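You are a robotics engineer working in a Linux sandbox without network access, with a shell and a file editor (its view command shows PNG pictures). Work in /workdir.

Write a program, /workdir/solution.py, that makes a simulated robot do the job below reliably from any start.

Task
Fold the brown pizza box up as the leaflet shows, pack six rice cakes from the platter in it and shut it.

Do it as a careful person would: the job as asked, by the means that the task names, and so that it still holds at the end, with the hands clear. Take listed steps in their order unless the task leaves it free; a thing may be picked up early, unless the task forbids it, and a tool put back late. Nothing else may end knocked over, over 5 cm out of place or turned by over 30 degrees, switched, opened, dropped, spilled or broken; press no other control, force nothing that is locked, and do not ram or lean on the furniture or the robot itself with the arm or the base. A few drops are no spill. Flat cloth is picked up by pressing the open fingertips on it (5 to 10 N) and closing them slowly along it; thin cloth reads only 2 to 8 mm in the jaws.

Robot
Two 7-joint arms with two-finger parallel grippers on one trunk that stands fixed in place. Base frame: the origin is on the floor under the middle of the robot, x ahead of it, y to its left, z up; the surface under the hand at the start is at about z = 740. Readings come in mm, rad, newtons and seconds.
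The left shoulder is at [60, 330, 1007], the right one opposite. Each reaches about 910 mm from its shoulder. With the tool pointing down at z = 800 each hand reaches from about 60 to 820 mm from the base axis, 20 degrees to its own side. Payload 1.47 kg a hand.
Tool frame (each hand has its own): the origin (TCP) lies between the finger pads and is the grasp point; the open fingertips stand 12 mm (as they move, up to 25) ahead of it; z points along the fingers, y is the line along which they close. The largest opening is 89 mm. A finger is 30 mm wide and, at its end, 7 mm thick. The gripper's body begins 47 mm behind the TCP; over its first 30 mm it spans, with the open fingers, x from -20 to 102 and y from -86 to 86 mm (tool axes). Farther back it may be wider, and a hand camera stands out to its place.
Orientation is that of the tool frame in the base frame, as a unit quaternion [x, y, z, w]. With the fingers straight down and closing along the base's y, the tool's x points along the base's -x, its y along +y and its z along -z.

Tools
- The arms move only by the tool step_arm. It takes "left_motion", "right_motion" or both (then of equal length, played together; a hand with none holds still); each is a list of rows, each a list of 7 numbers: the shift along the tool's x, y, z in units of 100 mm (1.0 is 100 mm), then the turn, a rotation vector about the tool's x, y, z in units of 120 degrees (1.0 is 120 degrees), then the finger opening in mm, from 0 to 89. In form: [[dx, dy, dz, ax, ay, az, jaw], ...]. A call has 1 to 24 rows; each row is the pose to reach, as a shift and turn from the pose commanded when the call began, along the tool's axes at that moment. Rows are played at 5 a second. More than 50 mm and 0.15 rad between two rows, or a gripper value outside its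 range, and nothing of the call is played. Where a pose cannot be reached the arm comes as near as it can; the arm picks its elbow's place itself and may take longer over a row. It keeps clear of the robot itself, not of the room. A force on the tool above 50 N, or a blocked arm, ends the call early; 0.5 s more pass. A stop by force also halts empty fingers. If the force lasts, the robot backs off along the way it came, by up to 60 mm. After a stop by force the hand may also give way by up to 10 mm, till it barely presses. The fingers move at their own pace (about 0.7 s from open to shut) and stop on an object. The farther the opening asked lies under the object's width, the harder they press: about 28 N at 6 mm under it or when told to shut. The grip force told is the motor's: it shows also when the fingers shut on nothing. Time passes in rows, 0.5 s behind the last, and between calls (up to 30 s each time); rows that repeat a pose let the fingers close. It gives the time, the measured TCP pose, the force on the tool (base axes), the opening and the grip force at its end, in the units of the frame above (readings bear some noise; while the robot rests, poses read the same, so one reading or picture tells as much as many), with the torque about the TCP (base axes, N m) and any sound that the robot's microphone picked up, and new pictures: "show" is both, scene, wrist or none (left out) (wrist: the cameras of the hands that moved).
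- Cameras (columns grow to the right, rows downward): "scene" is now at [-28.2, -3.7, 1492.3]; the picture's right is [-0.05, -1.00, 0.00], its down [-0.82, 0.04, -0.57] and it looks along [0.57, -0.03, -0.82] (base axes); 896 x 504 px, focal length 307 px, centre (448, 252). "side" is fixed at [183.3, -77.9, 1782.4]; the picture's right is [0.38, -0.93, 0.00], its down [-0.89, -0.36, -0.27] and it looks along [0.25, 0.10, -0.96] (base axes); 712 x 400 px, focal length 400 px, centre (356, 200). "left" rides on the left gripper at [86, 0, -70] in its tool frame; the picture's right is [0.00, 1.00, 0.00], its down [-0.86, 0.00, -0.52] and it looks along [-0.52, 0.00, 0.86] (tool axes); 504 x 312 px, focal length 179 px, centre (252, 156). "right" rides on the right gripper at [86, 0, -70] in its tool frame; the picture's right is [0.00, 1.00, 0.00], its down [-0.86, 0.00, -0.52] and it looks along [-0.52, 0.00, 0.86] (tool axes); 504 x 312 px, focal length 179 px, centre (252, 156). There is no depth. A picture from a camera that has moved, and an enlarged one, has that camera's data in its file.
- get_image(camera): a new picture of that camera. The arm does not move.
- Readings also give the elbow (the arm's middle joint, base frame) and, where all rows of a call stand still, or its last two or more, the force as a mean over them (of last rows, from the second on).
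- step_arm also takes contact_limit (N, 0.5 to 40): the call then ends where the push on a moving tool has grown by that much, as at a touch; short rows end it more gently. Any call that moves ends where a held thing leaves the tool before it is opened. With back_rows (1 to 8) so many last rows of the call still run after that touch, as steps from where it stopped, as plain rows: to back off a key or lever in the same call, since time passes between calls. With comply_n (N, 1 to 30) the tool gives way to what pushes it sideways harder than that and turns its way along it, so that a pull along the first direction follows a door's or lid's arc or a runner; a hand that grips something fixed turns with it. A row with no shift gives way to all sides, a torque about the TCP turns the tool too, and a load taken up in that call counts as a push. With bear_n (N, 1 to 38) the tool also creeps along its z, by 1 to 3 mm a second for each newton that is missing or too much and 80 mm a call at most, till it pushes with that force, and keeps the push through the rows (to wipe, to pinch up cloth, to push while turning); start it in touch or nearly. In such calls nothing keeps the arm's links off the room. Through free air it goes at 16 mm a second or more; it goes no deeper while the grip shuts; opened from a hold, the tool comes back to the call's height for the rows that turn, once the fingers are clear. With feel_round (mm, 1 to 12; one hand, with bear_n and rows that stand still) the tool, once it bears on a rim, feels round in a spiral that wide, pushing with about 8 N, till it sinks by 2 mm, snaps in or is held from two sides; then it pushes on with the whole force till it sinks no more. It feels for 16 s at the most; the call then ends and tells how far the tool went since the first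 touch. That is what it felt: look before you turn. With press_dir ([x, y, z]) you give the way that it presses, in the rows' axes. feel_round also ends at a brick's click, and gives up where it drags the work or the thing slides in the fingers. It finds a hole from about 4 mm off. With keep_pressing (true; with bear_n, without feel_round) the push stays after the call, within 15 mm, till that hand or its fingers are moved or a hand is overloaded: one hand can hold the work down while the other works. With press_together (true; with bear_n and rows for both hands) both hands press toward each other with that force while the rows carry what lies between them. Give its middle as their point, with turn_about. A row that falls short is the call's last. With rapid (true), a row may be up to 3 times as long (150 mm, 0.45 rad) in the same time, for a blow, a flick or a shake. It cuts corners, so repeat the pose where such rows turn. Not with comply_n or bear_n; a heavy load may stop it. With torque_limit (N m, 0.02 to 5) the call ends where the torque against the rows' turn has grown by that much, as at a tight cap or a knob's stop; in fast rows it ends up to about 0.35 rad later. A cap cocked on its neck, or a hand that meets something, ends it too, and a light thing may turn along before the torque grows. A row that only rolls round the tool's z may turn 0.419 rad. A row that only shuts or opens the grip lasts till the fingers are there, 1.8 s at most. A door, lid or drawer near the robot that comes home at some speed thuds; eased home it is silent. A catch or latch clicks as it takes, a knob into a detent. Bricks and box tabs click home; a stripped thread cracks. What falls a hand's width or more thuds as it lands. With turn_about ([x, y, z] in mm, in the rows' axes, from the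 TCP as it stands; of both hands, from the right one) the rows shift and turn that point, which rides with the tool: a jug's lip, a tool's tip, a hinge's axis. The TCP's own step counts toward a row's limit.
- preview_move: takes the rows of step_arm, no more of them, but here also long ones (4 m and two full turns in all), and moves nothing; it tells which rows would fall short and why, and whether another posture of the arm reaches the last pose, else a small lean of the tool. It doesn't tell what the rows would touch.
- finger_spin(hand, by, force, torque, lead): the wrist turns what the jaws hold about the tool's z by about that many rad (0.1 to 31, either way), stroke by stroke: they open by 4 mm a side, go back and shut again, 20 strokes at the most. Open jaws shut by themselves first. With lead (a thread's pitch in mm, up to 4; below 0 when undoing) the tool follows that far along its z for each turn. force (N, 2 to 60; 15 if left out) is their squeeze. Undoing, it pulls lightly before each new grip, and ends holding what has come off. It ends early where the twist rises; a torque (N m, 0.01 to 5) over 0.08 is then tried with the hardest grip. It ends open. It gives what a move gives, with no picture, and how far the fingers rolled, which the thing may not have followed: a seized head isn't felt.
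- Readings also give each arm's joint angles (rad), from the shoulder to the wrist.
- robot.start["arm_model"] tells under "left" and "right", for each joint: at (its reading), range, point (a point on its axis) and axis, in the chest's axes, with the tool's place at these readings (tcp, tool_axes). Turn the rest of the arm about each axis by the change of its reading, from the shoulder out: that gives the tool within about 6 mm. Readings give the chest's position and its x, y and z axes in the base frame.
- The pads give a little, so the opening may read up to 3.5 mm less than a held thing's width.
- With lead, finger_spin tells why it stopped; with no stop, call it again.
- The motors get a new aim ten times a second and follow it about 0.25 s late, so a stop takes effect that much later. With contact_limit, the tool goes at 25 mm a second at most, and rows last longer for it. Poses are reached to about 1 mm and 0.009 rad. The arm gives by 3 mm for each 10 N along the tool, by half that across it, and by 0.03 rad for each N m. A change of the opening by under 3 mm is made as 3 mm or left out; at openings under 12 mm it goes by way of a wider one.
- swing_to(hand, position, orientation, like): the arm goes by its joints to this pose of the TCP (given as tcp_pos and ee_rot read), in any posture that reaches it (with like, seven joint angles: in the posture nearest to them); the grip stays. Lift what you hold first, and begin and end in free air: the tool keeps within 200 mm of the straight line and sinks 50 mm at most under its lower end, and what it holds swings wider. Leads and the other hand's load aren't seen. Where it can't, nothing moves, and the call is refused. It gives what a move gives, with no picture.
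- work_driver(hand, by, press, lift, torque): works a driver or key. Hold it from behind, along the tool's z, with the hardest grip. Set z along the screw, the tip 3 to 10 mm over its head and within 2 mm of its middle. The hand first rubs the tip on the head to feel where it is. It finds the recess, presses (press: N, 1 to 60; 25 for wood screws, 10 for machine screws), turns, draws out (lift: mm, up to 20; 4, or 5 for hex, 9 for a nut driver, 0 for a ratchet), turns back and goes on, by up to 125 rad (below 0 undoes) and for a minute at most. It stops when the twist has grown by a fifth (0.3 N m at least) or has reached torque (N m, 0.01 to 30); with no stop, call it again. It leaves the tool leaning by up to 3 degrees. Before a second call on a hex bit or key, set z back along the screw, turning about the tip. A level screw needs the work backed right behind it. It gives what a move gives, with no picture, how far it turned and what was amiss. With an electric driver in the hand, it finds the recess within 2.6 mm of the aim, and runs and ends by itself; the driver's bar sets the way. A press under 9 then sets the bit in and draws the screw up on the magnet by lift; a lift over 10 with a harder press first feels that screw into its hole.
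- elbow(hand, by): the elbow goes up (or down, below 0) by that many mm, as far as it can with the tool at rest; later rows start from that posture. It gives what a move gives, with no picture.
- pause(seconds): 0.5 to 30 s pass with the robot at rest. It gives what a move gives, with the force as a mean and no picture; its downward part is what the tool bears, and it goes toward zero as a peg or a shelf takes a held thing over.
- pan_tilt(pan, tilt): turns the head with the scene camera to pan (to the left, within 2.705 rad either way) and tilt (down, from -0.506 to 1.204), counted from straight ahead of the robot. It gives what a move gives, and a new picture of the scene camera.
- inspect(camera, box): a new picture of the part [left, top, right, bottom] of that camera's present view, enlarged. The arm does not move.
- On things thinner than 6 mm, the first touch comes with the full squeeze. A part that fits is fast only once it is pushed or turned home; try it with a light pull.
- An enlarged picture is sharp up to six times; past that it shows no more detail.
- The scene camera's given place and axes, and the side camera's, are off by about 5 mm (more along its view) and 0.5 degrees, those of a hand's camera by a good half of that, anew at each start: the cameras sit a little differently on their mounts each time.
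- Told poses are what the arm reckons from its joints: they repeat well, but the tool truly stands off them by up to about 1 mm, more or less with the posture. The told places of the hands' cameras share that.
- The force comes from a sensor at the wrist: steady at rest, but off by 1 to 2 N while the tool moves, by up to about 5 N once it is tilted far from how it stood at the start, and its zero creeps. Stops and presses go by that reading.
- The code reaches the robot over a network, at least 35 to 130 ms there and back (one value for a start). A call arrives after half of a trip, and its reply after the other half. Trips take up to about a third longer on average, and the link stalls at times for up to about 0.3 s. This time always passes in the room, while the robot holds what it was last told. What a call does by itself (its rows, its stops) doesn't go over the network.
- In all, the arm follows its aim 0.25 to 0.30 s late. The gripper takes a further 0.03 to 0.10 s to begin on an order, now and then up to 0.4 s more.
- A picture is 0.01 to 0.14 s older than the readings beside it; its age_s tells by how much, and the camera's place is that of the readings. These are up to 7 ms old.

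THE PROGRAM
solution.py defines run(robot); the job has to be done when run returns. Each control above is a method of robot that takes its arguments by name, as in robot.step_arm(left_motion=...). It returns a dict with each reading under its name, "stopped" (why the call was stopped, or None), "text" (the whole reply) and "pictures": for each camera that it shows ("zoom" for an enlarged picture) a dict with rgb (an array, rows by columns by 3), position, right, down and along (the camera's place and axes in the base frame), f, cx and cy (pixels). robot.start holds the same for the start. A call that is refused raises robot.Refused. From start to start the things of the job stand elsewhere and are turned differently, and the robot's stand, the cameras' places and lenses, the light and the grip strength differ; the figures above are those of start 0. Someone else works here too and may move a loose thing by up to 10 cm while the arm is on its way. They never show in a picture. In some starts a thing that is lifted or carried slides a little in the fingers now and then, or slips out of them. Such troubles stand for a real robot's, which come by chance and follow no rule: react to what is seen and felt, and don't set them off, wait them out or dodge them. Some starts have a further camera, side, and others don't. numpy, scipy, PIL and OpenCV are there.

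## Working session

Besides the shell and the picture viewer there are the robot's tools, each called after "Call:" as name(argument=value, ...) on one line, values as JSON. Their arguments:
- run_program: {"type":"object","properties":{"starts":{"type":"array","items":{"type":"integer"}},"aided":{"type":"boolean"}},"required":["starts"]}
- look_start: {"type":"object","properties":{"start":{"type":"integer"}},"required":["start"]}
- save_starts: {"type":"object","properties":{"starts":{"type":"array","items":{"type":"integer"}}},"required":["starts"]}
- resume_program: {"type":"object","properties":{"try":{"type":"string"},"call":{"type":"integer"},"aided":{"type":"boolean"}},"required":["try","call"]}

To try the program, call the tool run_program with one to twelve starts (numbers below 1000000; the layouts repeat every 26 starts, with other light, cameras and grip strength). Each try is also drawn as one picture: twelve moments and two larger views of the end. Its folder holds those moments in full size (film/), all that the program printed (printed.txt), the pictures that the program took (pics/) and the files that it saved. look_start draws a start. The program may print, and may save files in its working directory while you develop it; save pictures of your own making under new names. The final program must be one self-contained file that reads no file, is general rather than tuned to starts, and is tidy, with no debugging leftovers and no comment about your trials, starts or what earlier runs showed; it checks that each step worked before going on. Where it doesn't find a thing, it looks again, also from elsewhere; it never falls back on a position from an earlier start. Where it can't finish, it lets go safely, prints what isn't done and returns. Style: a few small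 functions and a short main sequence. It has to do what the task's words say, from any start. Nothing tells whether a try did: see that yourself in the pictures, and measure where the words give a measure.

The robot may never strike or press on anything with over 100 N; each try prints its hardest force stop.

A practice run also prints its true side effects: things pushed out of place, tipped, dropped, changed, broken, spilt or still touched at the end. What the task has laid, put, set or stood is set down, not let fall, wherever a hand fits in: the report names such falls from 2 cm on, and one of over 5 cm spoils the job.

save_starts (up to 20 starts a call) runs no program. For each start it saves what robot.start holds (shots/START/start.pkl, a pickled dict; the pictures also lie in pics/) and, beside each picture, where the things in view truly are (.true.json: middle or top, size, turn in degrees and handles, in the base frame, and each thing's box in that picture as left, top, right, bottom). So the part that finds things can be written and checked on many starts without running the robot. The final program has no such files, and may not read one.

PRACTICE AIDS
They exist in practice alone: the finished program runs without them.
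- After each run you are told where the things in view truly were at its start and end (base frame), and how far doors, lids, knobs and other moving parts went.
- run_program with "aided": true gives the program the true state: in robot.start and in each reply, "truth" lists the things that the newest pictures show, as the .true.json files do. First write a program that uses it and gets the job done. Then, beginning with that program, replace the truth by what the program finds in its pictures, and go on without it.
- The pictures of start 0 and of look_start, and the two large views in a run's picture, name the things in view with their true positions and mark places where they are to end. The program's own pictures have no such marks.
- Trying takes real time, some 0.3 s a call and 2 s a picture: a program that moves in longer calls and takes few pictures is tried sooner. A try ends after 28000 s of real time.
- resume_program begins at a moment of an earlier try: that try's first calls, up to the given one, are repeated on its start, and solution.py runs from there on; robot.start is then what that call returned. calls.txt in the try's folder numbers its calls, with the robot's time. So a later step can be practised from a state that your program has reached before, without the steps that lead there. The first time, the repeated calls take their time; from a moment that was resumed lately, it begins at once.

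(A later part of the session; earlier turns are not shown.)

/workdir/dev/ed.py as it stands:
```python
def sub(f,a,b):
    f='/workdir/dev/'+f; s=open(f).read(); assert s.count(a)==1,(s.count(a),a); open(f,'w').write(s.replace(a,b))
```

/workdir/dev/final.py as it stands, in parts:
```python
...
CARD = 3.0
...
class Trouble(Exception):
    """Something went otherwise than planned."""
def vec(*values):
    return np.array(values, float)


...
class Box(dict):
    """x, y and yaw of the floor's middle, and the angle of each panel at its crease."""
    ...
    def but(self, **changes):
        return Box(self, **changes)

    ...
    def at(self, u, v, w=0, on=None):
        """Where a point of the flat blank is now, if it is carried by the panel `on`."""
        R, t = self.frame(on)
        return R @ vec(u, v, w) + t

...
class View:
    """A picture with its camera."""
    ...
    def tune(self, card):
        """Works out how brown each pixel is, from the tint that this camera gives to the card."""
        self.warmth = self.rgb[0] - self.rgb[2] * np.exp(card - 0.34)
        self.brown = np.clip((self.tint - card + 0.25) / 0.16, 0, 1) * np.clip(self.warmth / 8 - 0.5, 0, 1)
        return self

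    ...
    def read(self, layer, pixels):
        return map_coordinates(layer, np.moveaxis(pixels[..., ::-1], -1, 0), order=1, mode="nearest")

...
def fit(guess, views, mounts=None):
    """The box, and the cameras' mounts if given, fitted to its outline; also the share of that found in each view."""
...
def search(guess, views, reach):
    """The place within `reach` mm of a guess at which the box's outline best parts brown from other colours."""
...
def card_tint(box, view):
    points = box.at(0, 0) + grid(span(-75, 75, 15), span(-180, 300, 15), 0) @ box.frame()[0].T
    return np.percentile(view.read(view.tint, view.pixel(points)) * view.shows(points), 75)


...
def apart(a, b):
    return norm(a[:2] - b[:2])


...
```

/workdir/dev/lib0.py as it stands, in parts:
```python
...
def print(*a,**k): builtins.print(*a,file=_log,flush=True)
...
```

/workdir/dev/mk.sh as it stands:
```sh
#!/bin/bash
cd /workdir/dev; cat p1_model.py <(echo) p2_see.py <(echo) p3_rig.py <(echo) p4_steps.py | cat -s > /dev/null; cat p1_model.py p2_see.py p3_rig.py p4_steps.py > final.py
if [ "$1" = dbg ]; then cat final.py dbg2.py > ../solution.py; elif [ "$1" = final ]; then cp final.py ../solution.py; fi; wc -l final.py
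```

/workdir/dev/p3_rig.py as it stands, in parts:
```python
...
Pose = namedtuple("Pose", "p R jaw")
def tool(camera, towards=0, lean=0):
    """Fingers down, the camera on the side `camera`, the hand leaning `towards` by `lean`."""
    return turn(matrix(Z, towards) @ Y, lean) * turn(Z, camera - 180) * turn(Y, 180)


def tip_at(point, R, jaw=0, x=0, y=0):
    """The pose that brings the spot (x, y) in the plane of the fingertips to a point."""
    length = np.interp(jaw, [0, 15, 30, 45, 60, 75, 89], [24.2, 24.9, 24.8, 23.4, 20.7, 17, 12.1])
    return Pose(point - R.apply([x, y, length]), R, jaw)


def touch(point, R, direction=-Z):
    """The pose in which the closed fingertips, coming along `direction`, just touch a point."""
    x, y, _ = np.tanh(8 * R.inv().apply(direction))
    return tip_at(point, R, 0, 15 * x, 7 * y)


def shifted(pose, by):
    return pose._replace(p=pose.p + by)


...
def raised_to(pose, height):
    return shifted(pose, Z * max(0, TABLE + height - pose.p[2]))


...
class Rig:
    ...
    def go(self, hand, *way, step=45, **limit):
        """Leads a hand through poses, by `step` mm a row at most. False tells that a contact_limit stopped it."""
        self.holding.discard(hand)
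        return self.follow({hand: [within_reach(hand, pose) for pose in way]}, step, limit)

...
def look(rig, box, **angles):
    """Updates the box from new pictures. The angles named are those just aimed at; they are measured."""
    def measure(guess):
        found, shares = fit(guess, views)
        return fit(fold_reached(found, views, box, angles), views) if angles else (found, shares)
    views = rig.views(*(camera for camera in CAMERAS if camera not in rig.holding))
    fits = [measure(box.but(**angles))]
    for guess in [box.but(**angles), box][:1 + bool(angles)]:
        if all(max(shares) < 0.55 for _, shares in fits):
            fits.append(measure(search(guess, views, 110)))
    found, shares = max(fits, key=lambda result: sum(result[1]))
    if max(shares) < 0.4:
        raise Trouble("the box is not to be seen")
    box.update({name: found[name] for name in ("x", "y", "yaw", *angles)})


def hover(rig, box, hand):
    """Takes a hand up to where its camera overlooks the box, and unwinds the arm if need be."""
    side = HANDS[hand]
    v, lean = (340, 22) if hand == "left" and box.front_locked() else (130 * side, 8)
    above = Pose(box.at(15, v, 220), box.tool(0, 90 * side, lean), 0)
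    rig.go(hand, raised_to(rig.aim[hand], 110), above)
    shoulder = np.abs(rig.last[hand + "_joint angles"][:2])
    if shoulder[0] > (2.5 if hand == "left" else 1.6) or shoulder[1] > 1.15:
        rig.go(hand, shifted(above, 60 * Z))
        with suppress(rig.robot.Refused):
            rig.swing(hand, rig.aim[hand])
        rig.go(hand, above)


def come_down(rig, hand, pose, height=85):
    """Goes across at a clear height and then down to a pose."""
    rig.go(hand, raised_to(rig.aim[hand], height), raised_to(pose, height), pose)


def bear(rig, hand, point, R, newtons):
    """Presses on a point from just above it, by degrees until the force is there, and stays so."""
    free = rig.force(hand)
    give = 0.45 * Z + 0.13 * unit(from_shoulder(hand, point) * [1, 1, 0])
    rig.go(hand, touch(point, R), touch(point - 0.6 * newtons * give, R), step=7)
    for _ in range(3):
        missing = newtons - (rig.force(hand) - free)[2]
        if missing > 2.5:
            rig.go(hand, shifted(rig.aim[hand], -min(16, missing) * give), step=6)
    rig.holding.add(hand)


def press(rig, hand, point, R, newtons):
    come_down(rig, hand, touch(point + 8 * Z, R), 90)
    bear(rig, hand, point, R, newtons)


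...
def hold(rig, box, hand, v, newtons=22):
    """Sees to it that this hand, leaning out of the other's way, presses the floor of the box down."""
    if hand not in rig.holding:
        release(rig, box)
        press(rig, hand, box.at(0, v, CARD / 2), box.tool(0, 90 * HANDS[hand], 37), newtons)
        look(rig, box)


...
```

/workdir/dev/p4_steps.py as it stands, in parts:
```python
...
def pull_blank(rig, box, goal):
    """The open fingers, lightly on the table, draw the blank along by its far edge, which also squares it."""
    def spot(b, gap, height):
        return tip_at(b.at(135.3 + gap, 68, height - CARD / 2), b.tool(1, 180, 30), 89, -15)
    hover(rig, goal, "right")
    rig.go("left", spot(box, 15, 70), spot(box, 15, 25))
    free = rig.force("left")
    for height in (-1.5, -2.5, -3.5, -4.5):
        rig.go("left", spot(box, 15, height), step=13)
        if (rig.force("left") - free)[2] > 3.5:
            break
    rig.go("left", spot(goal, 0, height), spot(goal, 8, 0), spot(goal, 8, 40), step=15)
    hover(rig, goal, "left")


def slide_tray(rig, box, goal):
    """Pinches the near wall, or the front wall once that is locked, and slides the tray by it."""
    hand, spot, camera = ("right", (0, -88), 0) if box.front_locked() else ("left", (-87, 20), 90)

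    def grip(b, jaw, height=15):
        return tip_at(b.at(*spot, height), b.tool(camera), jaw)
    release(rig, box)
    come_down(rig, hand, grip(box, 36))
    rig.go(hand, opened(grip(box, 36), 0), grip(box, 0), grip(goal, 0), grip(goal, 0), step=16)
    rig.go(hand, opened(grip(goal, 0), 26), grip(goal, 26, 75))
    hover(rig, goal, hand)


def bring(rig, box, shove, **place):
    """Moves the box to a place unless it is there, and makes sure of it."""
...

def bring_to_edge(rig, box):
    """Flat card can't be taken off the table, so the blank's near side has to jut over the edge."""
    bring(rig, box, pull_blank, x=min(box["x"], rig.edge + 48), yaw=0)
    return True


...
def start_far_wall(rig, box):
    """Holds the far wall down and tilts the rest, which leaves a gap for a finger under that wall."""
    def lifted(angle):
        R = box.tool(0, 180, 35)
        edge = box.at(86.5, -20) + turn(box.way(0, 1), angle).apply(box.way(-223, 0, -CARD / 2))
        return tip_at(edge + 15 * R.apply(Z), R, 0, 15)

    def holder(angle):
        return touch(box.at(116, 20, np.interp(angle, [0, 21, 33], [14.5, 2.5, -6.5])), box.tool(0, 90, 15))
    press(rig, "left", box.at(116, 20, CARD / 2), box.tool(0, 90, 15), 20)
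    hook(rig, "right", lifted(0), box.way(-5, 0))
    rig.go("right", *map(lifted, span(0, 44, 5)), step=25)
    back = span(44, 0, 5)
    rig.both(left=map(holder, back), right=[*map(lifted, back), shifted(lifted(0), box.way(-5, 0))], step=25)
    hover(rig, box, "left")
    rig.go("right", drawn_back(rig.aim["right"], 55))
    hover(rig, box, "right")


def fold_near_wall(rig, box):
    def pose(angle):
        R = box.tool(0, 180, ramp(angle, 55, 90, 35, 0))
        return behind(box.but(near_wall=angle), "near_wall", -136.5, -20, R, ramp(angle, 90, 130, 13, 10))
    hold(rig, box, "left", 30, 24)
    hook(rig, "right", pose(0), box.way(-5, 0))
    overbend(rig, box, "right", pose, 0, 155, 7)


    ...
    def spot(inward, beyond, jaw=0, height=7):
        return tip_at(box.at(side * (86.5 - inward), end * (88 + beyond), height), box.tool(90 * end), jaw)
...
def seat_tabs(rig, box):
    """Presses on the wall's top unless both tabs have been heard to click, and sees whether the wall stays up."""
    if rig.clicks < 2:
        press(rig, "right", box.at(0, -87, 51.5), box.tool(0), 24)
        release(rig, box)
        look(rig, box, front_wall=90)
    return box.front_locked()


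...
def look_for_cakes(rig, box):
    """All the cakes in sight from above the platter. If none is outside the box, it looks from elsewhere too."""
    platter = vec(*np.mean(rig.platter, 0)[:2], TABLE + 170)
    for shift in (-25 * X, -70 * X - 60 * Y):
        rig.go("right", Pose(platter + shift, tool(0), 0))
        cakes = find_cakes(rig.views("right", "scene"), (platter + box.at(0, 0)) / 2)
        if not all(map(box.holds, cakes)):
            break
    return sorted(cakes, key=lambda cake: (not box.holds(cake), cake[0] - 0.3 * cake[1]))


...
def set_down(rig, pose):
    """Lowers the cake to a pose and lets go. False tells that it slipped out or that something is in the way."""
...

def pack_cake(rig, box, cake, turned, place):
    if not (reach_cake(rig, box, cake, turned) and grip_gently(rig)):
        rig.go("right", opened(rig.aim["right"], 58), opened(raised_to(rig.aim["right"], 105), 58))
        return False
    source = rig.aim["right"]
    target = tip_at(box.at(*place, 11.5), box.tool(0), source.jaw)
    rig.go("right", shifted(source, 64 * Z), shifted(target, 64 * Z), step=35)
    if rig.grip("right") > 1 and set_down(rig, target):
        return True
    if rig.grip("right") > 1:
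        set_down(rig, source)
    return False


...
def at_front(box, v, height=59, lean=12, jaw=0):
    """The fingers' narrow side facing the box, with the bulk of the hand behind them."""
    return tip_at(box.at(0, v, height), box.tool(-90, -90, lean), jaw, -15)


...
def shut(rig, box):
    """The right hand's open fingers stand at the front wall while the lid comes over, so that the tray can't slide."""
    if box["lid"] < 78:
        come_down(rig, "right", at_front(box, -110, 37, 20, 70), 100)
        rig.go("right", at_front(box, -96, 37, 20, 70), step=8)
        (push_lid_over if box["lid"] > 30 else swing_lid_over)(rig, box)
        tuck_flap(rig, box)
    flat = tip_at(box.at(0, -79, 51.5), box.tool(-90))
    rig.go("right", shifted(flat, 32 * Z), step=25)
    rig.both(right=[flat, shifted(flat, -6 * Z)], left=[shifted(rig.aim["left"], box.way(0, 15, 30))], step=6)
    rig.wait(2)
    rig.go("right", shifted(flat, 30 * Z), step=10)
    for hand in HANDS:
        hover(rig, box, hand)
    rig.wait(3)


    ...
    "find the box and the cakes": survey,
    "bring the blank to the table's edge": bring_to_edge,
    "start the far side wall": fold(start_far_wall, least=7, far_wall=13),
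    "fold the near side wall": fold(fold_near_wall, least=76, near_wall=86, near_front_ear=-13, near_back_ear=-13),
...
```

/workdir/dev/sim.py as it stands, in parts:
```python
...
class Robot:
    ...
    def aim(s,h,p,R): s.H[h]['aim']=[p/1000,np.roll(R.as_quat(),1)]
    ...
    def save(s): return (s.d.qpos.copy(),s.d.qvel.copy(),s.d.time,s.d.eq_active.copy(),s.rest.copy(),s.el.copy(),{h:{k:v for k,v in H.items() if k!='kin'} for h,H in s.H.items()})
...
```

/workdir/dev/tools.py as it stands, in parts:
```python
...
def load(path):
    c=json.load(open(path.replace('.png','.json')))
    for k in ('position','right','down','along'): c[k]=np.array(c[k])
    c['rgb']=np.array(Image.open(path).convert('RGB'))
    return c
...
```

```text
truly, at the start (base frame, mm): brown pizza box middle [600.0, 116.0, 741.0], turned 0.0 degrees; rice cake middle [600.0, -168.0, 758.0], turned -94.0 degrees; brown pizza box inside top [600.0, 118.0, 743.0], turned 0.0 degrees; rice cake middle [675.0, -242.0, 758.0], turned -89.0 degrees; rice cake middle [600.0, -242.0, 758.0], turned -94.0 degrees; rice cake middle [525.0, -168.0, 758.0], turned -87.0 degrees; rice cake middle [675.0, -168.0, 758.0], turned -89.0 degrees; rice cake middle [525.0, -242.0, 758.0], turned -87.0 degrees; brown pizza box left side middle [488.0, 116.0, 741.0], turned to 0.0 degrees (shut 90.0, open 0.0); brown pizza box left front ear middle [488.0, -1.0, 741.0], turned to -0.0 degrees (shut 90.0, open 0.0); brown pizza box left back ear middle [489.0, 233.0, 741.0], turned to 0.0 degrees (shut 90.0, open 0.0); brown pizza box front wall middle [600.0, 0.0, 741.0], turned to -0.0 degrees (shut 90.0, open 0.0); brown pizza box wall top middle [600.0, -29.0, 741.0], turned to -0.0 degrees (shut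 90.0, open 0.0); brown pizza box inner wall middle [600.0, -57.0, 741.0], turned to 0.0 degrees (shut 90.0, open 0.0); brown pizza box back wall middle [600.0, 233.0, 741.0], turned to -0.0 degrees (shut 90.0, open 0.0); platter middle [600.0, -205.0, 746.0], turned -90.0 degrees
truly, at the end (base frame, mm): brown pizza box middle [499.0, -8.0, 741.0], turned 0.0 degrees; rice cake middle [449.0, 31.0, 757.0], turned -90.0 degrees; brown pizza box inside top [499.0, -6.0, 743.0], turned 0.0 degrees; rice cake middle [449.0, -39.0, 757.0], turned -90.0 degrees; rice cake middle [498.0, 31.0, 757.0], turned -90.0 degrees; rice cake middle [498.0, -38.0, 757.0], turned -90.0 degrees; rice cake middle [545.0, 31.0, 757.0], turned -90.0 degrees; rice cake middle [546.0, -38.0, 757.0], turned -90.0 degrees; brown pizza box wall top middle [499.0, -96.0, 792.0], turned to 83.9 degrees (shut 90.0, open 0.0); brown pizza box lid flap middle [499.0, -88.0, 771.0], turned to 85.9 degrees (shut 90.0, open 0.0); brown pizza box front wall middle [499.0, -100.0, 767.0], turned to 89.5 degrees (shut 90.0, open 0.0); brown pizza box inner wall middle [499.0, -93.0, 768.0], turned to 96.5 degrees (shut 90.0, open 0.0); brown pizza box right front ear middle [557.0, -96.0, 767.0], turned to 89.6 degrees (shut 90.0, open 0.0); brown pizza box left front ear middle [442.0, -96.0, 767.0], turned to 89.6 degrees (shut 90.0, open 0.0); brown pizza box lid middle [499.0, -1.0, 792.0], turned to 92.4 degrees (shut 90.0, open 0.0); brown pizza box right lid wing middle [580.0, -4.0, 772.0], turned to 92.9 degrees (shut 90.0, open 0.0)
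truly, parts that move: brown pizza box left side turns from 90 (shut) to 0 (open) degrees: 0 at the start, 0 to 145.9 on the way, 88.9 at the end; brown pizza box left front ear turns from 90 (shut) to 0 (open) degrees: -0 at the start, -27.1 to 170.2 on the way, 89.6 at the end; brown pizza box left back ear turns from 90 (shut) to 0 (open) degrees: 0 at the start, -27.1 to 171.5 on the way, 89.1 at the end; brown pizza box front wall turns from 90 (shut) to 0 (open) degrees: -0 at the start, -0 to 90.7 on the way, 89.5 at the end; brown pizza box wall top turns from 90 (shut) to 0 (open) degrees: -0 at the start, -0 to 98.2 on the way, 83.9 at the end; brown pizza box inner wall turns from 90 (shut) to 0 (open) degrees: 0 at the start, 0 to 107.5 on the way, 96.5 at the end; brown pizza box back wall turns from 90 (shut) to 0 (open) degrees: -0 at the start, -0.2 to 90.5 on the way, 87.5 at the end; brown pizza box lid turns from 90 (shut) to 0 (open) degrees: 0 at the start, -2 to 92.4 on the way, 92.4 at the end

start 433: the program ran to its end; ended at 554 s after 322 calls; force stops 0; side effects: none; picture: runs/038_start433/film.png
truly, at the start (base frame, mm): brown pizza box middle [550.0, 66.0, 741.0], turned 0.0 degrees; rice cake middle [475.0, -292.0, 758.0], turned -87.0 degrees; brown pizza box inside top [550.0, 68.0, 743.0], turned 0.0 degrees; rice cake middle [625.0, -292.0, 758.0], turned -89.0 degrees; rice cake middle [550.0, -218.0, 758.0], turned -94.0 degrees; rice cake middle [625.0, -218.0, 758.0], turned -89.0 degrees; rice cake middle [550.0, -292.0, 758.0], turned -94.0 degrees; rice cake middle [475.0, -218.0, 758.0], turned -87.0 degrees; platter middle [550.0, -255.0, 746.0], turned -90.0 degrees; brown pizza box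 left side middle [438.0, 66.0, 741.0], turned to 0.0 degrees (shut 90.0, open 0.0); brown pizza box left front ear middle [438.0, -51.0, 741.0], turned to -0.0 degrees (shut 90.0, open 0.0); brown pizza box left back ear middle [439.0, 183.0, 741.0], turned to 0.0 degrees (shut 90.0, open 0.0); brown pizza box front wall middle [550.0, -50.0, 741.0], turned to -0.0 degrees (shut 90.0, open 0.0); brown pizza box inner wall middle [550.0, -107.0, 741.0], turned to 0.0 degrees (shut 90.0, open 0.0); brown pizza box wall top middle [550.0, -79.0, 741.0], turned to -0.0 degrees (shut 90.0, open 0.0); steel cup middle [330.0, -670.0, 779.0], turned 0.0 degrees
truly, at the end (base frame, mm): brown pizza box middle [451.0, -31.0, 741.0], turned 0.0 degrees; rice cake middle [402.0, 8.0, 757.0], turned -90.0 degrees; brown pizza box inside top [451.0, -29.0, 743.0], turned 0.0 degrees; rice cake middle [402.0, -62.0, 757.0], turned -90.0 degrees; rice cake middle [451.0, 8.0, 757.0], turned -90.0 degrees; rice cake middle [451.0, -62.0, 757.0], turned -90.0 degrees; rice cake middle [500.0, 8.0, 757.0], turned -90.0 degrees; rice cake middle [500.0, -61.0, 757.0], turned -90.0 degrees; brown pizza box wall top middle [451.0, -120.0, 792.0], turned to 86.5 degrees (shut 90.0, open 0.0); brown pizza box lid flap middle [451.0, -113.0, 771.0], turned to 88.7 degrees (shut 90.0, open 0.0); brown pizza box front wall middle [451.0, -123.0, 767.0], turned to 89.5 degrees (shut 90.0, open 0.0); brown pizza box inner wall middle [451.0, -116.0, 767.0], turned to 94.0 degrees (shut 90.0, open 0.0); brown pizza box right front ear middle [509.0, -120.0, 767.0], turned to 89.6 degrees (shut 90.0, open 0.0); brown pizza box left front ear middle [394.0, -120.0, 767.0], turned to 89.6 degrees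 (shut 90.0, open 0.0); brown pizza box lid middle [451.0, -26.0, 791.0], turned to 90.1 degrees (shut 90.0, open 0.0); brown pizza box right lid wing middle [532.0, -30.0, 772.0], turned to 92.5 degrees (shut 90.0, open 0.0)
truly, parts that move: brown pizza box left side turns from 90 (shut) to 0 (open) degrees: 0 at the start, 0 to 146.6 on the way, 88.8 at the end; brown pizza box left front ear turns from 90 (shut) to 0 (open) degrees: -0 at the start, -27.9 to 170.1 on the way, 89.6 at the end; brown pizza box left back ear turns from 90 (shut) to 0 (open) degrees: 0 at the start, -27.9 to 171.2 on the way, 88.9 at the end; brown pizza box front wall turns from 90 (shut) to 0 (open) degrees: -0 at the start, -0 to 90.7 on the way, 89.5 at the end; brown pizza box inner wall turns from 90 (shut) to 0 (open) degrees: 0 at the start, 0 to 107 on the way, 94 at the end; brown pizza box wall top turns from 90 (shut) to 0 (open) degrees: -0 at the start, -0 to 98 on the way, 86.5 at the end; brown pizza box lid turns from 90 (shut) to 0 (open) degrees: 0 at the start, -1.7 to 90.1 on the way, 90.1 at the end; brown pizza box back wall turns from 90 (shut) to 0 (open) degrees: -0 at the start, -0.2 to 90.5 on the way, 89.9 at the end

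start 435: the program ran to its end; ended at 553 s after 311 calls; force stops 0; side effects: none; picture: runs/038_start435/film.png
truly, at the start (base frame, mm): brown pizza box middle [600.0, 116.0, 741.0], turned 0.0 degrees; rice cake middle [600.0, -242.0, 758.0], turned -94.0 degrees; brown pizza box inside top [600.0, 118.0, 743.0], turned 0.0 degrees; rice cake middle [675.0, -168.0, 758.0], turned -89.0 degrees; rice cake middle [525.0, -168.0, 758.0], turned -87.0 degrees; rice cake middle [675.0, -242.0, 758.0], turned -89.0 degrees; rice cake middle [600.0, -168.0, 758.0], turned -94.0 degrees; rice cake middle [525.0, -242.0, 758.0], turned -87.0 degrees; steel cup middle [380.0, -620.0, 779.0], turned 0.0 degrees; bamboo basket middle [180.0, -755.0, 758.0], turned 0.0 degrees; rice bowl middle [520.0, -650.0, 768.0], turned 0.0 degrees; brown pizza box left side middle [488.0, 116.0, 741.0], turned to 0.0 degrees (shut 90.0, open 0.0); brown pizza box left front ear middle [488.0, -1.0, 741.0], turned to -0.0 degrees (shut 90.0, open 0.0); brown pizza box left back ear middle [489.0, 233.0, 741.0], turned to 0.0 degrees (shut 90.0, open 0.0); spoon middle [620.0, -669.0, 743.0], turned -90.0 degrees; brown pizza box front wall middle [600.0, 0.0, 741.0], turned to -0.0 degrees (shut 90.0, open 0.0)
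truly, at the end (base frame, mm): brown pizza box middle [499.0, -1.0, 741.0], turned 0.0 degrees; rice cake middle [448.0, 39.0, 757.0], turned -90.0 degrees; brown pizza box inside top [499.0, 1.0, 743.0], turned 0.0 degrees; rice cake middle [448.0, -30.0, 757.0], turned -90.0 degrees; rice cake middle [498.0, 39.0, 757.0], turned -90.0 degrees; rice cake middle [498.0, -30.0, 757.0], turned -90.0 degrees; rice cake middle [546.0, 40.0, 757.0], turned -90.0 degrees; rice cake middle [546.0, -30.0, 757.0], turned -90.0 degrees; brown pizza box wall top middle [499.0, -89.0, 792.0], turned to 84.0 degrees (shut 90.0, open 0.0); brown pizza box lid flap middle [499.0, -83.0, 771.0], turned to 88.8 degrees (shut 90.0, open 0.0); brown pizza box front wall middle [499.0, -93.0, 767.0], turned to 89.5 degrees (shut 90.0, open 0.0); brown pizza box inner wall middle [499.0, -86.0, 768.0], turned to 96.4 degrees (shut 90.0, open 0.0); brown pizza box right front ear middle [556.0, -89.0, 767.0], turned to 89.6 degrees (shut 90.0, open 0.0); brown pizza box left front ear middle [441.0, -89.0, 767.0], turned to 89.6 degrees (shut 90.0, open 0.0); brown pizza box lid middle [499.0, 4.0, 792.0], turned to 90.0 degrees (shut 90.0, open 0.0); brown pizza box right lid wing middle [579.0, 1.0, 772.0], turned to 94.7 degrees (shut 90.0, open 0.0)
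truly, parts that move: brown pizza box left side turns from 90 (shut) to 0 (open) degrees: 0 at the start, 0 to 146.1 on the way, 88.8 at the end; brown pizza box left front ear turns from 90 (shut) to 0 (open) degrees: -0 at the start, -27.8 to 170.4 on the way, 89.6 at the end; brown pizza box left back ear turns from 90 (shut) to 0 (open) degrees: 0 at the start, -27.7 to 170.6 on the way, 89.1 at the end; brown pizza box front wall turns from 90 (shut) to 0 (open) degrees: -0 at the start, -0 to 90.7 on the way, 89.5 at the end; brown pizza box lid turns from 90 (shut) to 0 (open) degrees: 0 at the start, -1.9 to 90 on the way, 90 at the end; brown pizza box back wall turns from 90 (shut) to 0 (open) degrees: -0 at the start, -0 to 90.5 on the way, 89.9 at the end; brown pizza box left lid wing turns from 90 (shut) to 0 (open) degrees: 0 at the start, 0 to 172 on the way, 95 at the end; brown pizza box right lid wing turns from 90 (shut) to 0 (open) degrees: 0 at the start, 0 to 171.5 on the way, 94.7 at the end
```

View /workdir/runs/038_start418/film.png

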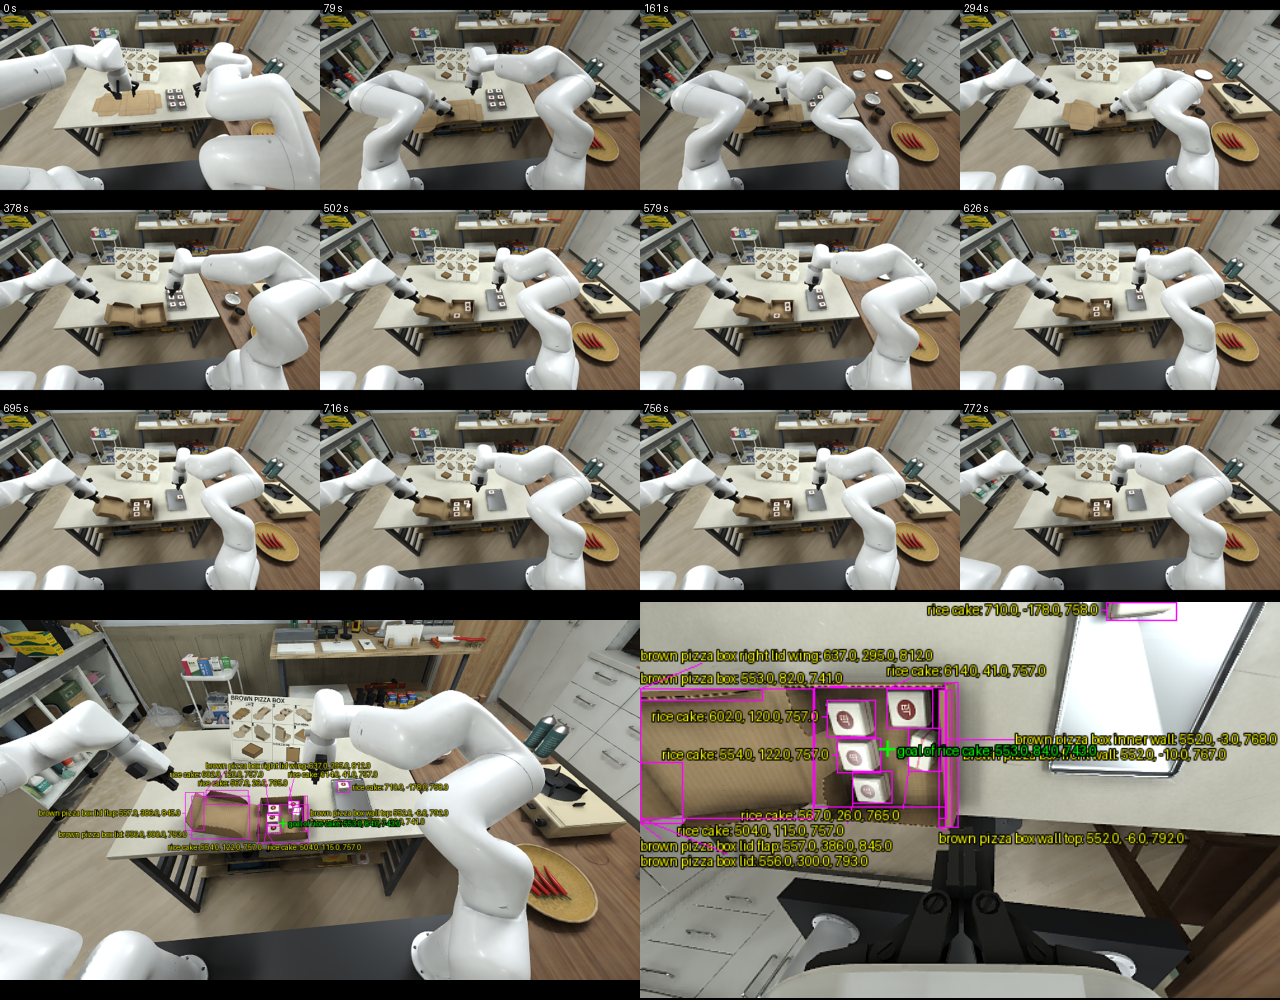

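```bash
cd /workdir; awk '$1>=195 {printf "%s:%s:%s ", $1,$2,substr($4,1,1)} END{print ""}' runs/038_start418/calls.txt; ls runs/038_start418/pics | grep png | awk -F_ '$1>=225' | sed 's/.png//' | tr '\n' ' '
```

```text
195:380.8:s 196:383.3:s 197:384.8:s 198:386.4:s 199:386.5:g 200:386.6:g 201:386.8:g 202:389.4:s 203:389.6:g 204:389.8:g 205:391.5:s 206:391.6:g 207:394.4:s 208:396.1:s 209:398.5:s 210:399.6:s 211:401.7:s 212:403.0:s 213:404.2:s 214:406.3:s 215:406.5:g 216:406.6:g 217:408.3:s 218:408.4:g 219:411.4:s 220:413.1:s 221:415.5:s 222:416.6:s 223:417.6:s 224:418.5:s 225:420.9:s 226:422.7:s 227:423.7:s 228:425.1:s 229:425.2:g 230:425.4:g 231:427.1:s 232:427.2:g 233:430.0:s 234:431.7:s 235:434.1:s 236:435.4:s 237:437.5:s 238:438.6:s 239:439.6:s 240:442.3:s 241:442.4:g 242:442.5:g 243:445.0:s 244:445.1:g 245:447.9:s 246:449.6:s 247:452.1:s 248:453.1:s 249:454.2:s 250:455.0:s 251:457.4:s 252:459.5:s 253:460.6:s 254:461.6:s 255:463.0:s 256:463.2:g 257:463.3:g 258:465.0:s 259:465.1:g 260:468.0:s 261:469.6:s 262:472.1:s 263:473.2:s 264:474.3:s 265:475.1:s 266:478.2:s 267:480.3:s 268:481.3:s 269:482.4:s 270:484.8:s 271:484.9:g 272:485.1:g 273:487.1:s 274:487.2:g 275:490.1:s 276:491.5:s 277:494.1:s 278:495.1:s 279:497.4:s 280:498.5:s 281:499.7:s 282:501.5:s 283:501.7:g 284:501.8:g 285:503.4:s 286:503.6:g 287:506.3:s 288:507.8:s 289:510.3:s 290:511.3:s 291:512.4:s 292:513.3:s 293:515.7:s 294:518.2:s 295:519.2:s 296:520.3:s 297:521.5:s 298:521.7:g 299:521.8:g 300:523.5:s 301:523.6:g 302:526.4:s 303:528.1:s 304:530.6:s 305:531.6:s 306:532.7:s 307:533.7:s 308:536.0:s 309:538.1:s 310:539.4:s 311:540.4:s 312:541.6:s 313:541.8:g 314:541.9:g 315:543.6:s 316:543.8:g 317:546.6:s 318:548.0:s 319:550.6:s 320:551.7:s 321:552.8:s 322:553.8:s 323:556.0:s 324:558.1:s 325:559.3:s 326:560.3:s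 327:561.7:s 328:561.9:g 329:562.0:g 330:565.1:s 331:565.2:g 332:567.3:s 333:569.1:s 334:572.5:s 335:572.7:g 336:572.9:g 337:575.3:s 338:575.5:g 339:575.6:g 340:575.7:g 341:579.0:g 342:579.1:g 343:581.5:s 344:583.3:s 345:585.5:s 346:587.2:s 347:587.3:g 348:587.5:g 349:587.6:g 350:590.0:s 351:590.1:g 352:590.3:g 353:593.2:s 354:593.4:g 355:595.4:s 356:597.3:s 357:599.1:s 358:599.3:g 359:599.4:g 360:601.7:s 361:601.8:g 362:604.7:s 363:606.8:s 364:610.1:s 365:611.3:s 366:614.2:s 367:615.2:s 368:616.5:s 369:619.5:s 370:619.7:g 371:619.8:g 372:622.0:s 373:622.2:g 374:623.4:s 375:625.4:s 376:625.5:g 377:625.7:g 378:628.1:s 379:628.2:g 380:631.1:s 381:632.5:s 382:635.5:s 383:636.5:s 384:637.7:s 385:639.4:s 386:642.2:s 387:644.3:s 388:645.4:s 389:646.4:s 390:648.0:s 391:648.1:g 392:648.3:g 393:650.7:s 394:650.9:g 395:653.6:s 396:655.9:s 397:659.3:s 398:660.7:s 399:662.9:s 400:664.0:s 401:665.1:s 402:667.3:s 403:667.5:g 404:667.7:g 405:669.9:s 406:670.1:g 407:671.5:s 408:673.5:s 409:673.6:g 410:673.8:g 411:675.5:s 412:675.6:g 413:678.5:s 414:680.1:s 415:683.0:s 416:684.0:s 417:685.3:s 418:686.3:s 419:689.1:s 420:691.2:s 421:692.3:s 422:693.4:s 423:694.5:s 424:694.6:g 425:694.7:g 426:698.1:s 427:698.2:g 428:699.5:s 429:699.6:g 430:701.0:s 431:703.8:s 432:704.0:g 433:704.1:g 434:707.1:s 435:707.2:g 436:709.2:s 437:711.1:s 438:711.3:g 439:711.4:g 440:714.2:s 441:714.3:g 442:714.5:g 443:714.6:g 444:715.7:g 445:715.9:g 446:718.5:s 447:718.7:g 448:718.8:g 449:721.9:s 450:722.0:g 451:724.1:s 452:726.2:s 453:726.3:g 454:726.4:g 455:728.2:s 456:728.4:g 457:732.0:s 458:733.6:s 459:736.5:s 460:737.5:s 461:738.8:s 462:739.8:s 463:742.4:s 464:744.5:s 465:745.6:s 466:746.6:s 467:747.9:s 468:748.1:g 469:748.2:g 470:751.8:s 471:751.9:g 472:753.1:s 473:756.2:s 474:756.4:g 475:756.5:g 476:758.6:s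 477:758.8:g 478:760.0:s 479:761.8:s 480:762.0:g 481:762.1:g 482:764.1:s 483:764.3:g 484:764.4:g 485:764.6:g 486:765.8:g 487:765.9:g 488:768.2:s 489:769.7:s 490:770.9:s 491:772.2:s 
228_left 229_right 230_scene 232_right 233_scene 235_right 244_right 245_scene 247_right 258_right 259_scene 261_right 270_right 271_scene 273_right 285_right 286_scene 288_right 300_right 301_scene 303_right 312_right 313_scene 315_right 327_right 328_scene 330_right 342_right 343_scene 345_right 357_right 358_scene 360_right 364_right 365_scene 367_left 368_right 369_scene 370_right 371_scene 376_left 377_right 378_scene 380_right 381_scene 383_right 387_right 388_scene 390_right 399_right 400_scene 402_right 405_right 406_scene 408_right 420_right 421_scene 423_right 432_right 433_scene 435_right 438_right 439_scene 441_right 453_right 454_scene 456_right 458_right 461_right 462_scene 464_right 467_right 468_scene 470_left 471_right 472_scene 473_right 474_scene 476_right 477_scene 479_right 482_right 483_scene 485_right 497_right 498_scene 500_right 503_right 504_scene 506_right 509_right 510_scene 512_left 513_right 514_scene 515_right 516_scene 
```

```bash
cd /workdir; python - <<'E'
from PIL import Image, ImageDraw
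d='runs/038_start418/pics/'
names=['229_right','232_right','235_right','244_right','247_right','258_right','261_right','270_right','273_right','285_right','288_right','300_right','312_right','327_right','342_right','364_right','368_right','383_right','402_right','420_right']
W,H=378,234
im=Image.new('RGB',(W*4,H*5))
for i,n in enumerate(names):
    a=Image.open(d+n+'.png').convert('RGB').resize((W,H),Image.LANCZOS); ImageDraw.Draw(a).text((4,4),n,fill='yellow'); im.paste(a,(W*(i%4),H*(i//4)))
im.save('/tmp/m418.png')
E
cat runs/038_start418/pics/232_right.json
```

```text
{"position": [712.2, -201.2, 980.1], "right": [0.0024, -1.0, -0.0002], "down": [-0.856, -0.0021, 0.517], "along": [-0.517, -0.0011, -0.856], "f": 179.3, "cx": 252.0, "cy": 156.0, "age_s": 0.021}
```

View /tmp/m418.png

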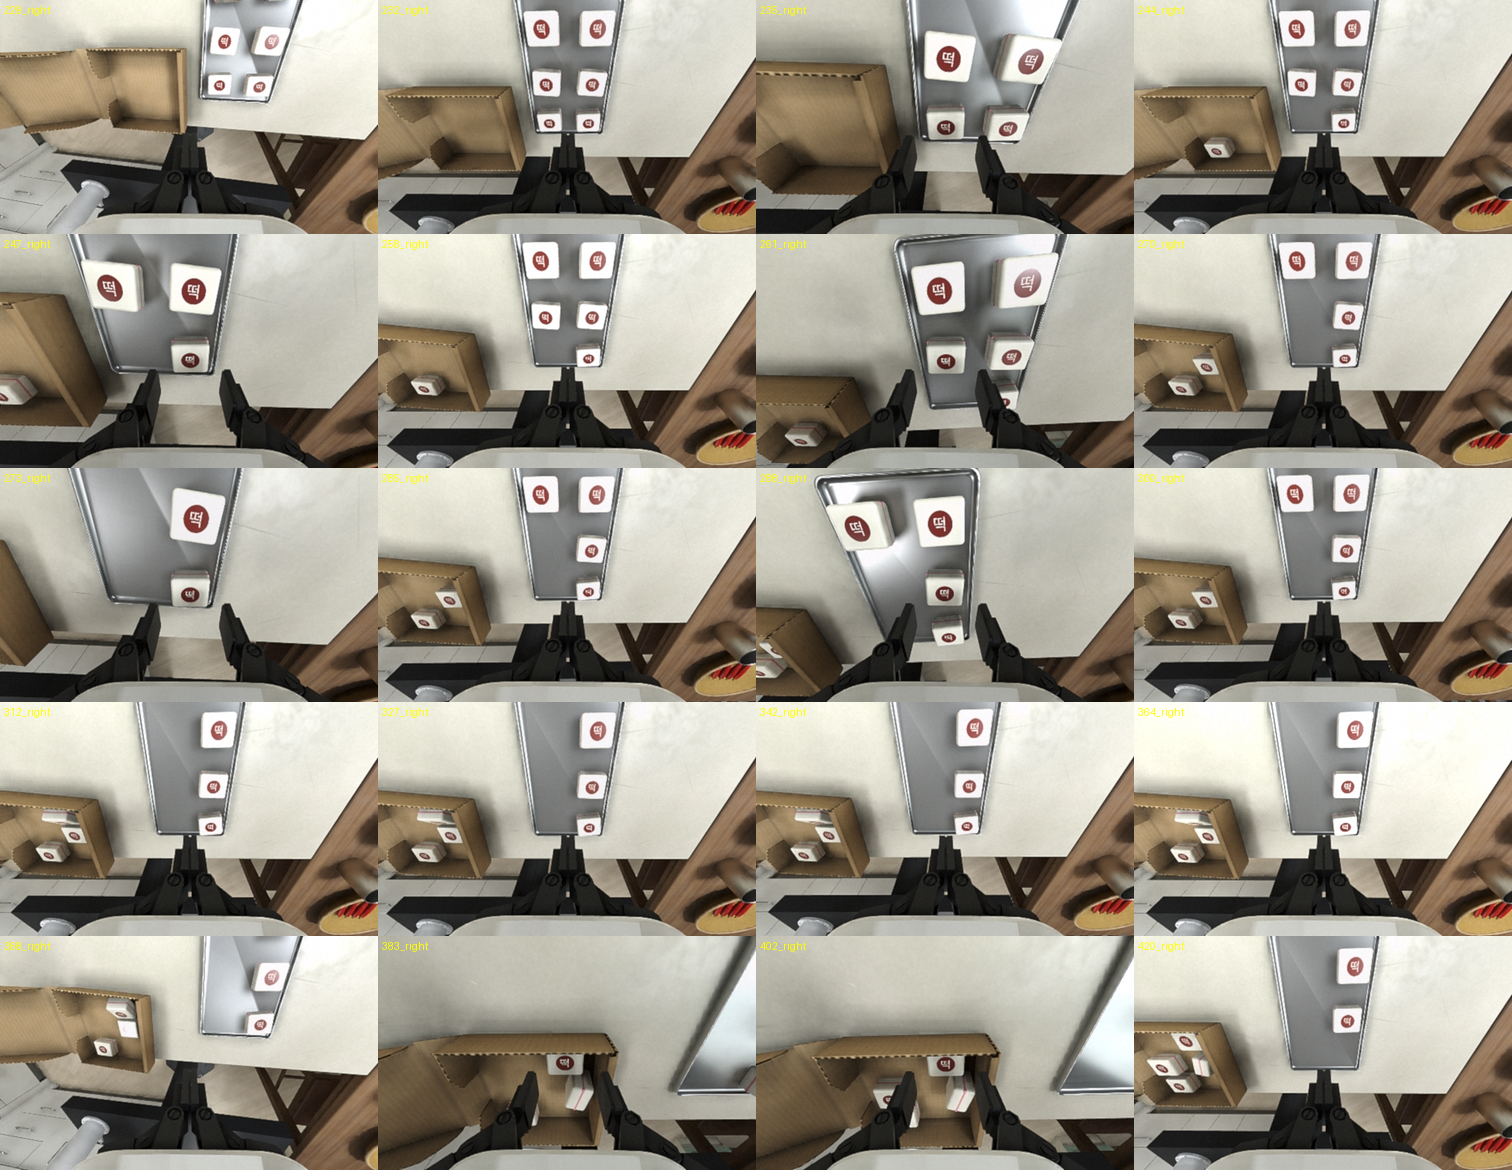

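```bash
cd /workdir/dev; cat > f418.py <<'E'
exec(open('final.py').read())
import json, sys, time
from PIL import Image
np.set_printoptions(precision=2,suppress=True)
D='/workdir/runs/038_start418/pics/'
def V(n):
    p=json.load(open(D+n+'.json')); p['rgb']=np.array(Image.open(D+n+'.png').convert('RGB')); return View(n.split('_')[1],p)
box=Box(x=552,y=-6,near_wall=88,far_wall=88,near_front_ear=90,far_front_ear=90,near_back_ear=90,far_back_ear=90,front_wall=90,wall_top=85,inner_wall=95,back_wall=23,near_wing=94,far_wing=94,flap=54)
v0=[V('007_left'),V('008_right'),V('009_scene')]
tints={v.camera:card_tint(Box(x=650,y=116),v) for v in v0}
def T(*ns): return [V(n).tune(tints[n.split('_')[1]]) for n in ns]
if __name__=='__main__':
  for ns in (('228_left','229_right','230_scene'),('232_right','233_scene'),('235_right',),('244_right','245_scene'),('247_right',),('258_right','259_scene'),('261_right',),('270_right','271_scene'),('285_right','286_scene'),('312_right','313_scene'),('367_left','368_right','369_scene')):
    vs=T(*ns); t=time.process_time(); a,sa=fit(box,vs); t1=time.process_time()-t; b,sb=fit(search(box,vs,110),vs)
    print(ns,vs[0].eye,'plain',vec(a['x'],a['y'],a['yaw']),np.array(sa),'searched',vec(b['x'],b['y'],b['yaw']),np.array(sb),round(t1,1))
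E
OMP_NUM_THREADS=1 python f418.py
```

```text
Traceback (most recent call last):
  File "/workdir/dev/f418.py", line 10, in <module>
    tints={v.camera:card_tint(Box(x=650,y=116),v) for v in v0}
                    ~~~~~~~~~^^^^^^^^^^^^^^^^^^^^
  File "<string>", line 326, in card_tint
  File "<string>", line 162, in pixel
AttributeError: 'View' object has no attribute 'eye'
```

```bash
cd /workdir/dev; sed -i "s/return View(n.split('_')\[1\],p)/return View(n.split('_')[1],p).mount(np.zeros(6))/" f418.py; OMP_NUM_THREADS=1 python f418.py
```

```text
('228_left', '229_right', '230_scene') [ 583.1  365.6 1024.5] plain [558.88  -5.81  -0.33] [0.49 0.41 0.97] searched [558.89  -5.8   -0.33] [0.49 0.41 0.97] 1.0
('232_right', '233_scene') [ 712.2 -201.2  980.1] plain [544.63  -7.3    0.16] [0.91 0.55] searched [544.64  -7.32   0.17] [0.92 0.55] 0.7
('235_right',) [ 662.3 -162.   897.6] plain [544.03  -6.26   0.41] [0.78] searched [544.03  -6.27   0.42] [0.78] 0.3
('244_right', '245_scene') [ 711.8 -201.5  980.9] plain [543.92  -7.18   0.07] [0.88 0.54] searched [543.92  -7.2    0.07] [0.88 0.54] 0.7
('247_right',) [ 661.5 -236.1  898.5] plain [544.43  -9.38   0.26] [0.92] searched [544.41  -9.4    0.29] [0.92] 0.6
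('258_right', '259_scene') [ 710.5 -200.5  978.8] plain [520.76   7.66  -5.45] [0.32 0.22] searched [527.93  76.03  -6.3 ] [0.94 0.48] 0.7
('261_right',) [ 735.6 -171.5  894.2] plain [523.76  18.78  -6.35] [0.55] searched [530.06  75.67  -6.32] [0.94] 0.4
('270_right', '271_scene') [ 710.3 -200.   978.4] plain [521.21  13.67  -5.93] [0.34 0.27] searched [527.76  73.02  -6.3 ] [0.91 0.48] 0.6
('285_right', '286_scene') [ 710.2 -198.8  981.5] plain [522.58  15.4   -6.1 ] [0.32 0.24] searched [529.05  74.18  -6.24] [0.95 0.48] 0.6
('312_right', '313_scene') [ 710.8 -202.7  981.9] plain [526.52  23.34  -5.63] [0.31 0.25] searched [530.96  73.31  -5.5 ] [0.93 0.47] 0.7
('367_left', '368_right', '369_scene') [ 582.9  365.8 1024.5] plain [537.24   3.73  -1.58] [0.1  0.29 0.18] searched [530.46  78.82  -5.95] [0.53 0.56 0.47] 1.0
```

```bash
cd /workdir/dev; python - <<'E'
from ed import sub
sub('p3_rig.py','''    """Updates the box from new pictures. The angles named are those just aimed at; they are measured."""
    def measure(guess):''','''    """Updates the box from new pictures. The angles named are those just aimed at; they are measured.

    The box is also searched for round about if it fits badly, or if it has been left alone.
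    """
    def measure(guess):''')
sub('p3_rig.py','''        if all(max(shares) < 0.55 for _, shares in fits):
''','''        if all(max(shares) < 0.55 for _, shares in fits) or not (angles or rig.holding):
''')
sub('p3_rig.py','''def hover(rig, box, hand):''','''def moved(rig, box, mm):
    """Whether the box is now seen more than so far from where it was. If so, its place is updated."""
    seen = box.but()
    look(rig, seen)
    elsewhere = max(apart(seen.at(0, v), box.at(0, v)) for v in (-100, 100)) > mm
    if elsewhere:
        box.update(seen)
    return elsewhere


def hover(rig, box, hand):''')
sub('p3_rig.py','''def bear(rig, hand, point, R, newtons):''','''def approach(rig, box, hand, pose, height=85):
    """Comes down at a box that no hand holds, unless a last look shows that it has been moved meanwhile."""
    rig.go(hand, raised_to(rig.aim[hand], height), raised_to(pose, height))
    if moved(rig, box, 14):
        raise Trouble("the box has been moved")
    rig.go(hand, pose)


def bear(rig, hand, point, R, newtons):''')
sub('p3_rig.py','''def press(rig, hand, point, R, newtons):
    come_down(rig, hand, touch(point + 8 * Z, R), 90)''','''def press(rig, box, hand, point, R, newtons):
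    approach(rig, box, hand, touch(point + 8 * Z, R), 90)''')
sub('p3_rig.py','press(rig, hand, box.at(0, v, CARD / 2)','press(rig, box, hand, box.at(0, v, CARD / 2)')
sub('p4_steps.py','''    rig.go("left", spot(box, 15, 70), spot(box, 15, 25))''','''    approach(rig, box, "left", spot(box, 15, 25))''')
sub('p4_steps.py','''    come_down(rig, hand, grip(box, 36))''','''    approach(rig, box, hand, grip(box, 36))''')
sub('p4_steps.py','''    bring(rig, box, pull_blank, x=min(box["x"], rig.edge + 48), yaw=0)
    return True
''','''    bring(rig, box, pull_blank, x=min(box["x"], rig.edge + 48), yaw=0)
''')
sub('p4_steps.py','''    press(rig, "left", box.at(116, 20, CARD / 2), box.tool(0, 90, 15), 20)''','''    bring_to_edge(rig, box)
    press(rig, box, "left", box.at(116, 20, CARD / 2), box.tool(0, 90, 15), 20)''')
sub('p4_steps.py','''    hold(rig, box, "left", 30, 24)''','''    if box["x"] > rig.edge + 85:
        bring_to_edge(rig, box)
    hold(rig, box, "left", 30, 24)''')
sub('p4_steps.py','''    "bring the blank to the table's edge": bring_to_edge,
''','')
sub('p4_steps.py','press(rig, "right", box.at(0, -87, 51.5)','press(rig, box, "right", box.at(0, -87, 51.5)')
sub('p4_steps.py','''        come_down(rig, "right", at_front(box, -110, 37, 20, 70), 100)''','''        approach(rig, box, "right", at_front(box, -110, 37, 20, 70), 100)''')
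sub('p4_steps.py','''        rig.go("right", Pose(platter + shift, tool(0), 0))
''','''        rig.go("right", Pose(platter + shift, tool(0), 0))
        moved(rig, box, 6)
''')
sub('p4_steps.py','''def pack_cake(rig, box, cake, turned, place):
    if not''','''def pack_cake(rig, box, cake, turned, place):
    """Takes a cake to its place, which is looked up anew above the box, or else back to where it lay."""
    def target():
        return tip_at(box.at(*place, 11.5), box.tool(0), source.jaw)
    if not''')
sub('p4_steps.py','''    target = tip_at(box.at(*place, 11.5), box.tool(0), source.jaw)
    rig.go("right", shifted(source, 64 * Z), shifted(target, 64 * Z), step=35)
    if rig.grip("right") > 1 and set_down(rig, target):''','''    rig.go("right", shifted(source, 64 * Z), shifted(target(), 64 * Z), step=35)
    moved(rig, box, 6)
    if rig.grip("right") > 1 and set_down(rig, target()):''')
E
./mk.sh; python lint.py; cat l2.py | head -60; cat rp.py
```

```text
1189 final.py
unused run
long fit 23
long pack 21
unused arg __missing__ name
lines 1190 max 120 >120: 0 >130 0
import sys,time,pickle,os; sys.path.insert(0,'/workdir/dev')
from sim import Robot
def go(start=0,first=0,last=99,tag='',sub=(),**kw):
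    src=''.join(open(f'/workdir/dev/{f}.py').read() for f in 'p1_model p2_see p3_rig p4_steps dbg2'.split()).replace('0.13 * unit(from_sh','0 * unit(from_sh')
    for a,b in sub: assert a in src,a; src=src.replace(a,b)
    G=dict(LOCAL=True,LAST=last,OVERRIDE=True); open('/tmp/sol_l.py','w').write(src); exec(compile(src,'/tmp/sol_l.py','exec'),G)
    r=Robot(start,**dict(dict(pictures=True,iwmax=112),**kw)); os.makedirs('/tmp/ck',exist_ok=True)
    r.keep=lambda i,st: pickle.dump((r.save(),st),open(f'/tmp/ck/f{start}_{i}{tag}.pkl','wb')) if i>first or not first else None
    if first:
        S,G['STATE']=pickle.load(open(f'/tmp/ck/f{start}_{first}{tag}.pkl','rb')); r.load(S)
    try: G['run'](r)
    except Exception: pass
    print('END',round(r.d.time,1),G['fmt'](G['truth'](r.reply())),'maxF',round(r.maxF,1),'near',round(r.near)); r.G=G; return r
if __name__=='__main__':
    r=go(int(sys.argv[1]),int(sys.argv[2]),int(sys.argv[3]),**eval('dict('+(sys.argv[4] if len(sys.argv)>4 else '')+')'))
    if len(sys.argv)>5: eval('r.sheet('+sys.argv[5]+')')
import json, numpy as np
from PIL import Image
np.set_printoptions(precision=2, suppress=True, linewidth=200)
def program(f='final.py'):
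    G = {}; exec(open('/workdir/dev/' + f).read(), G); return G
class FakeRig:
    def __init__(s, G, S, run, names, holding=()):
        s.G, s.S, s.run, s.names, s.holding = G, S, run, names, set(holding)
    def views(s, *cams):
        out = []
        for c in cams:
            n = [n for n in s.names if n.endswith(c)][0]; p = json.load(open(f'/workdir/runs/{s.run}/pics/{n}.json')); p['rgb'] = np.array(Image.open(f'/workdir/runs/{s.run}/pics/{n}.png').convert('RGB'))
            out.append(s.G['View'](c, p).mount(np.array(s.S['mounts'][c])).tune(s.S['tints'][c]))
        return out
```

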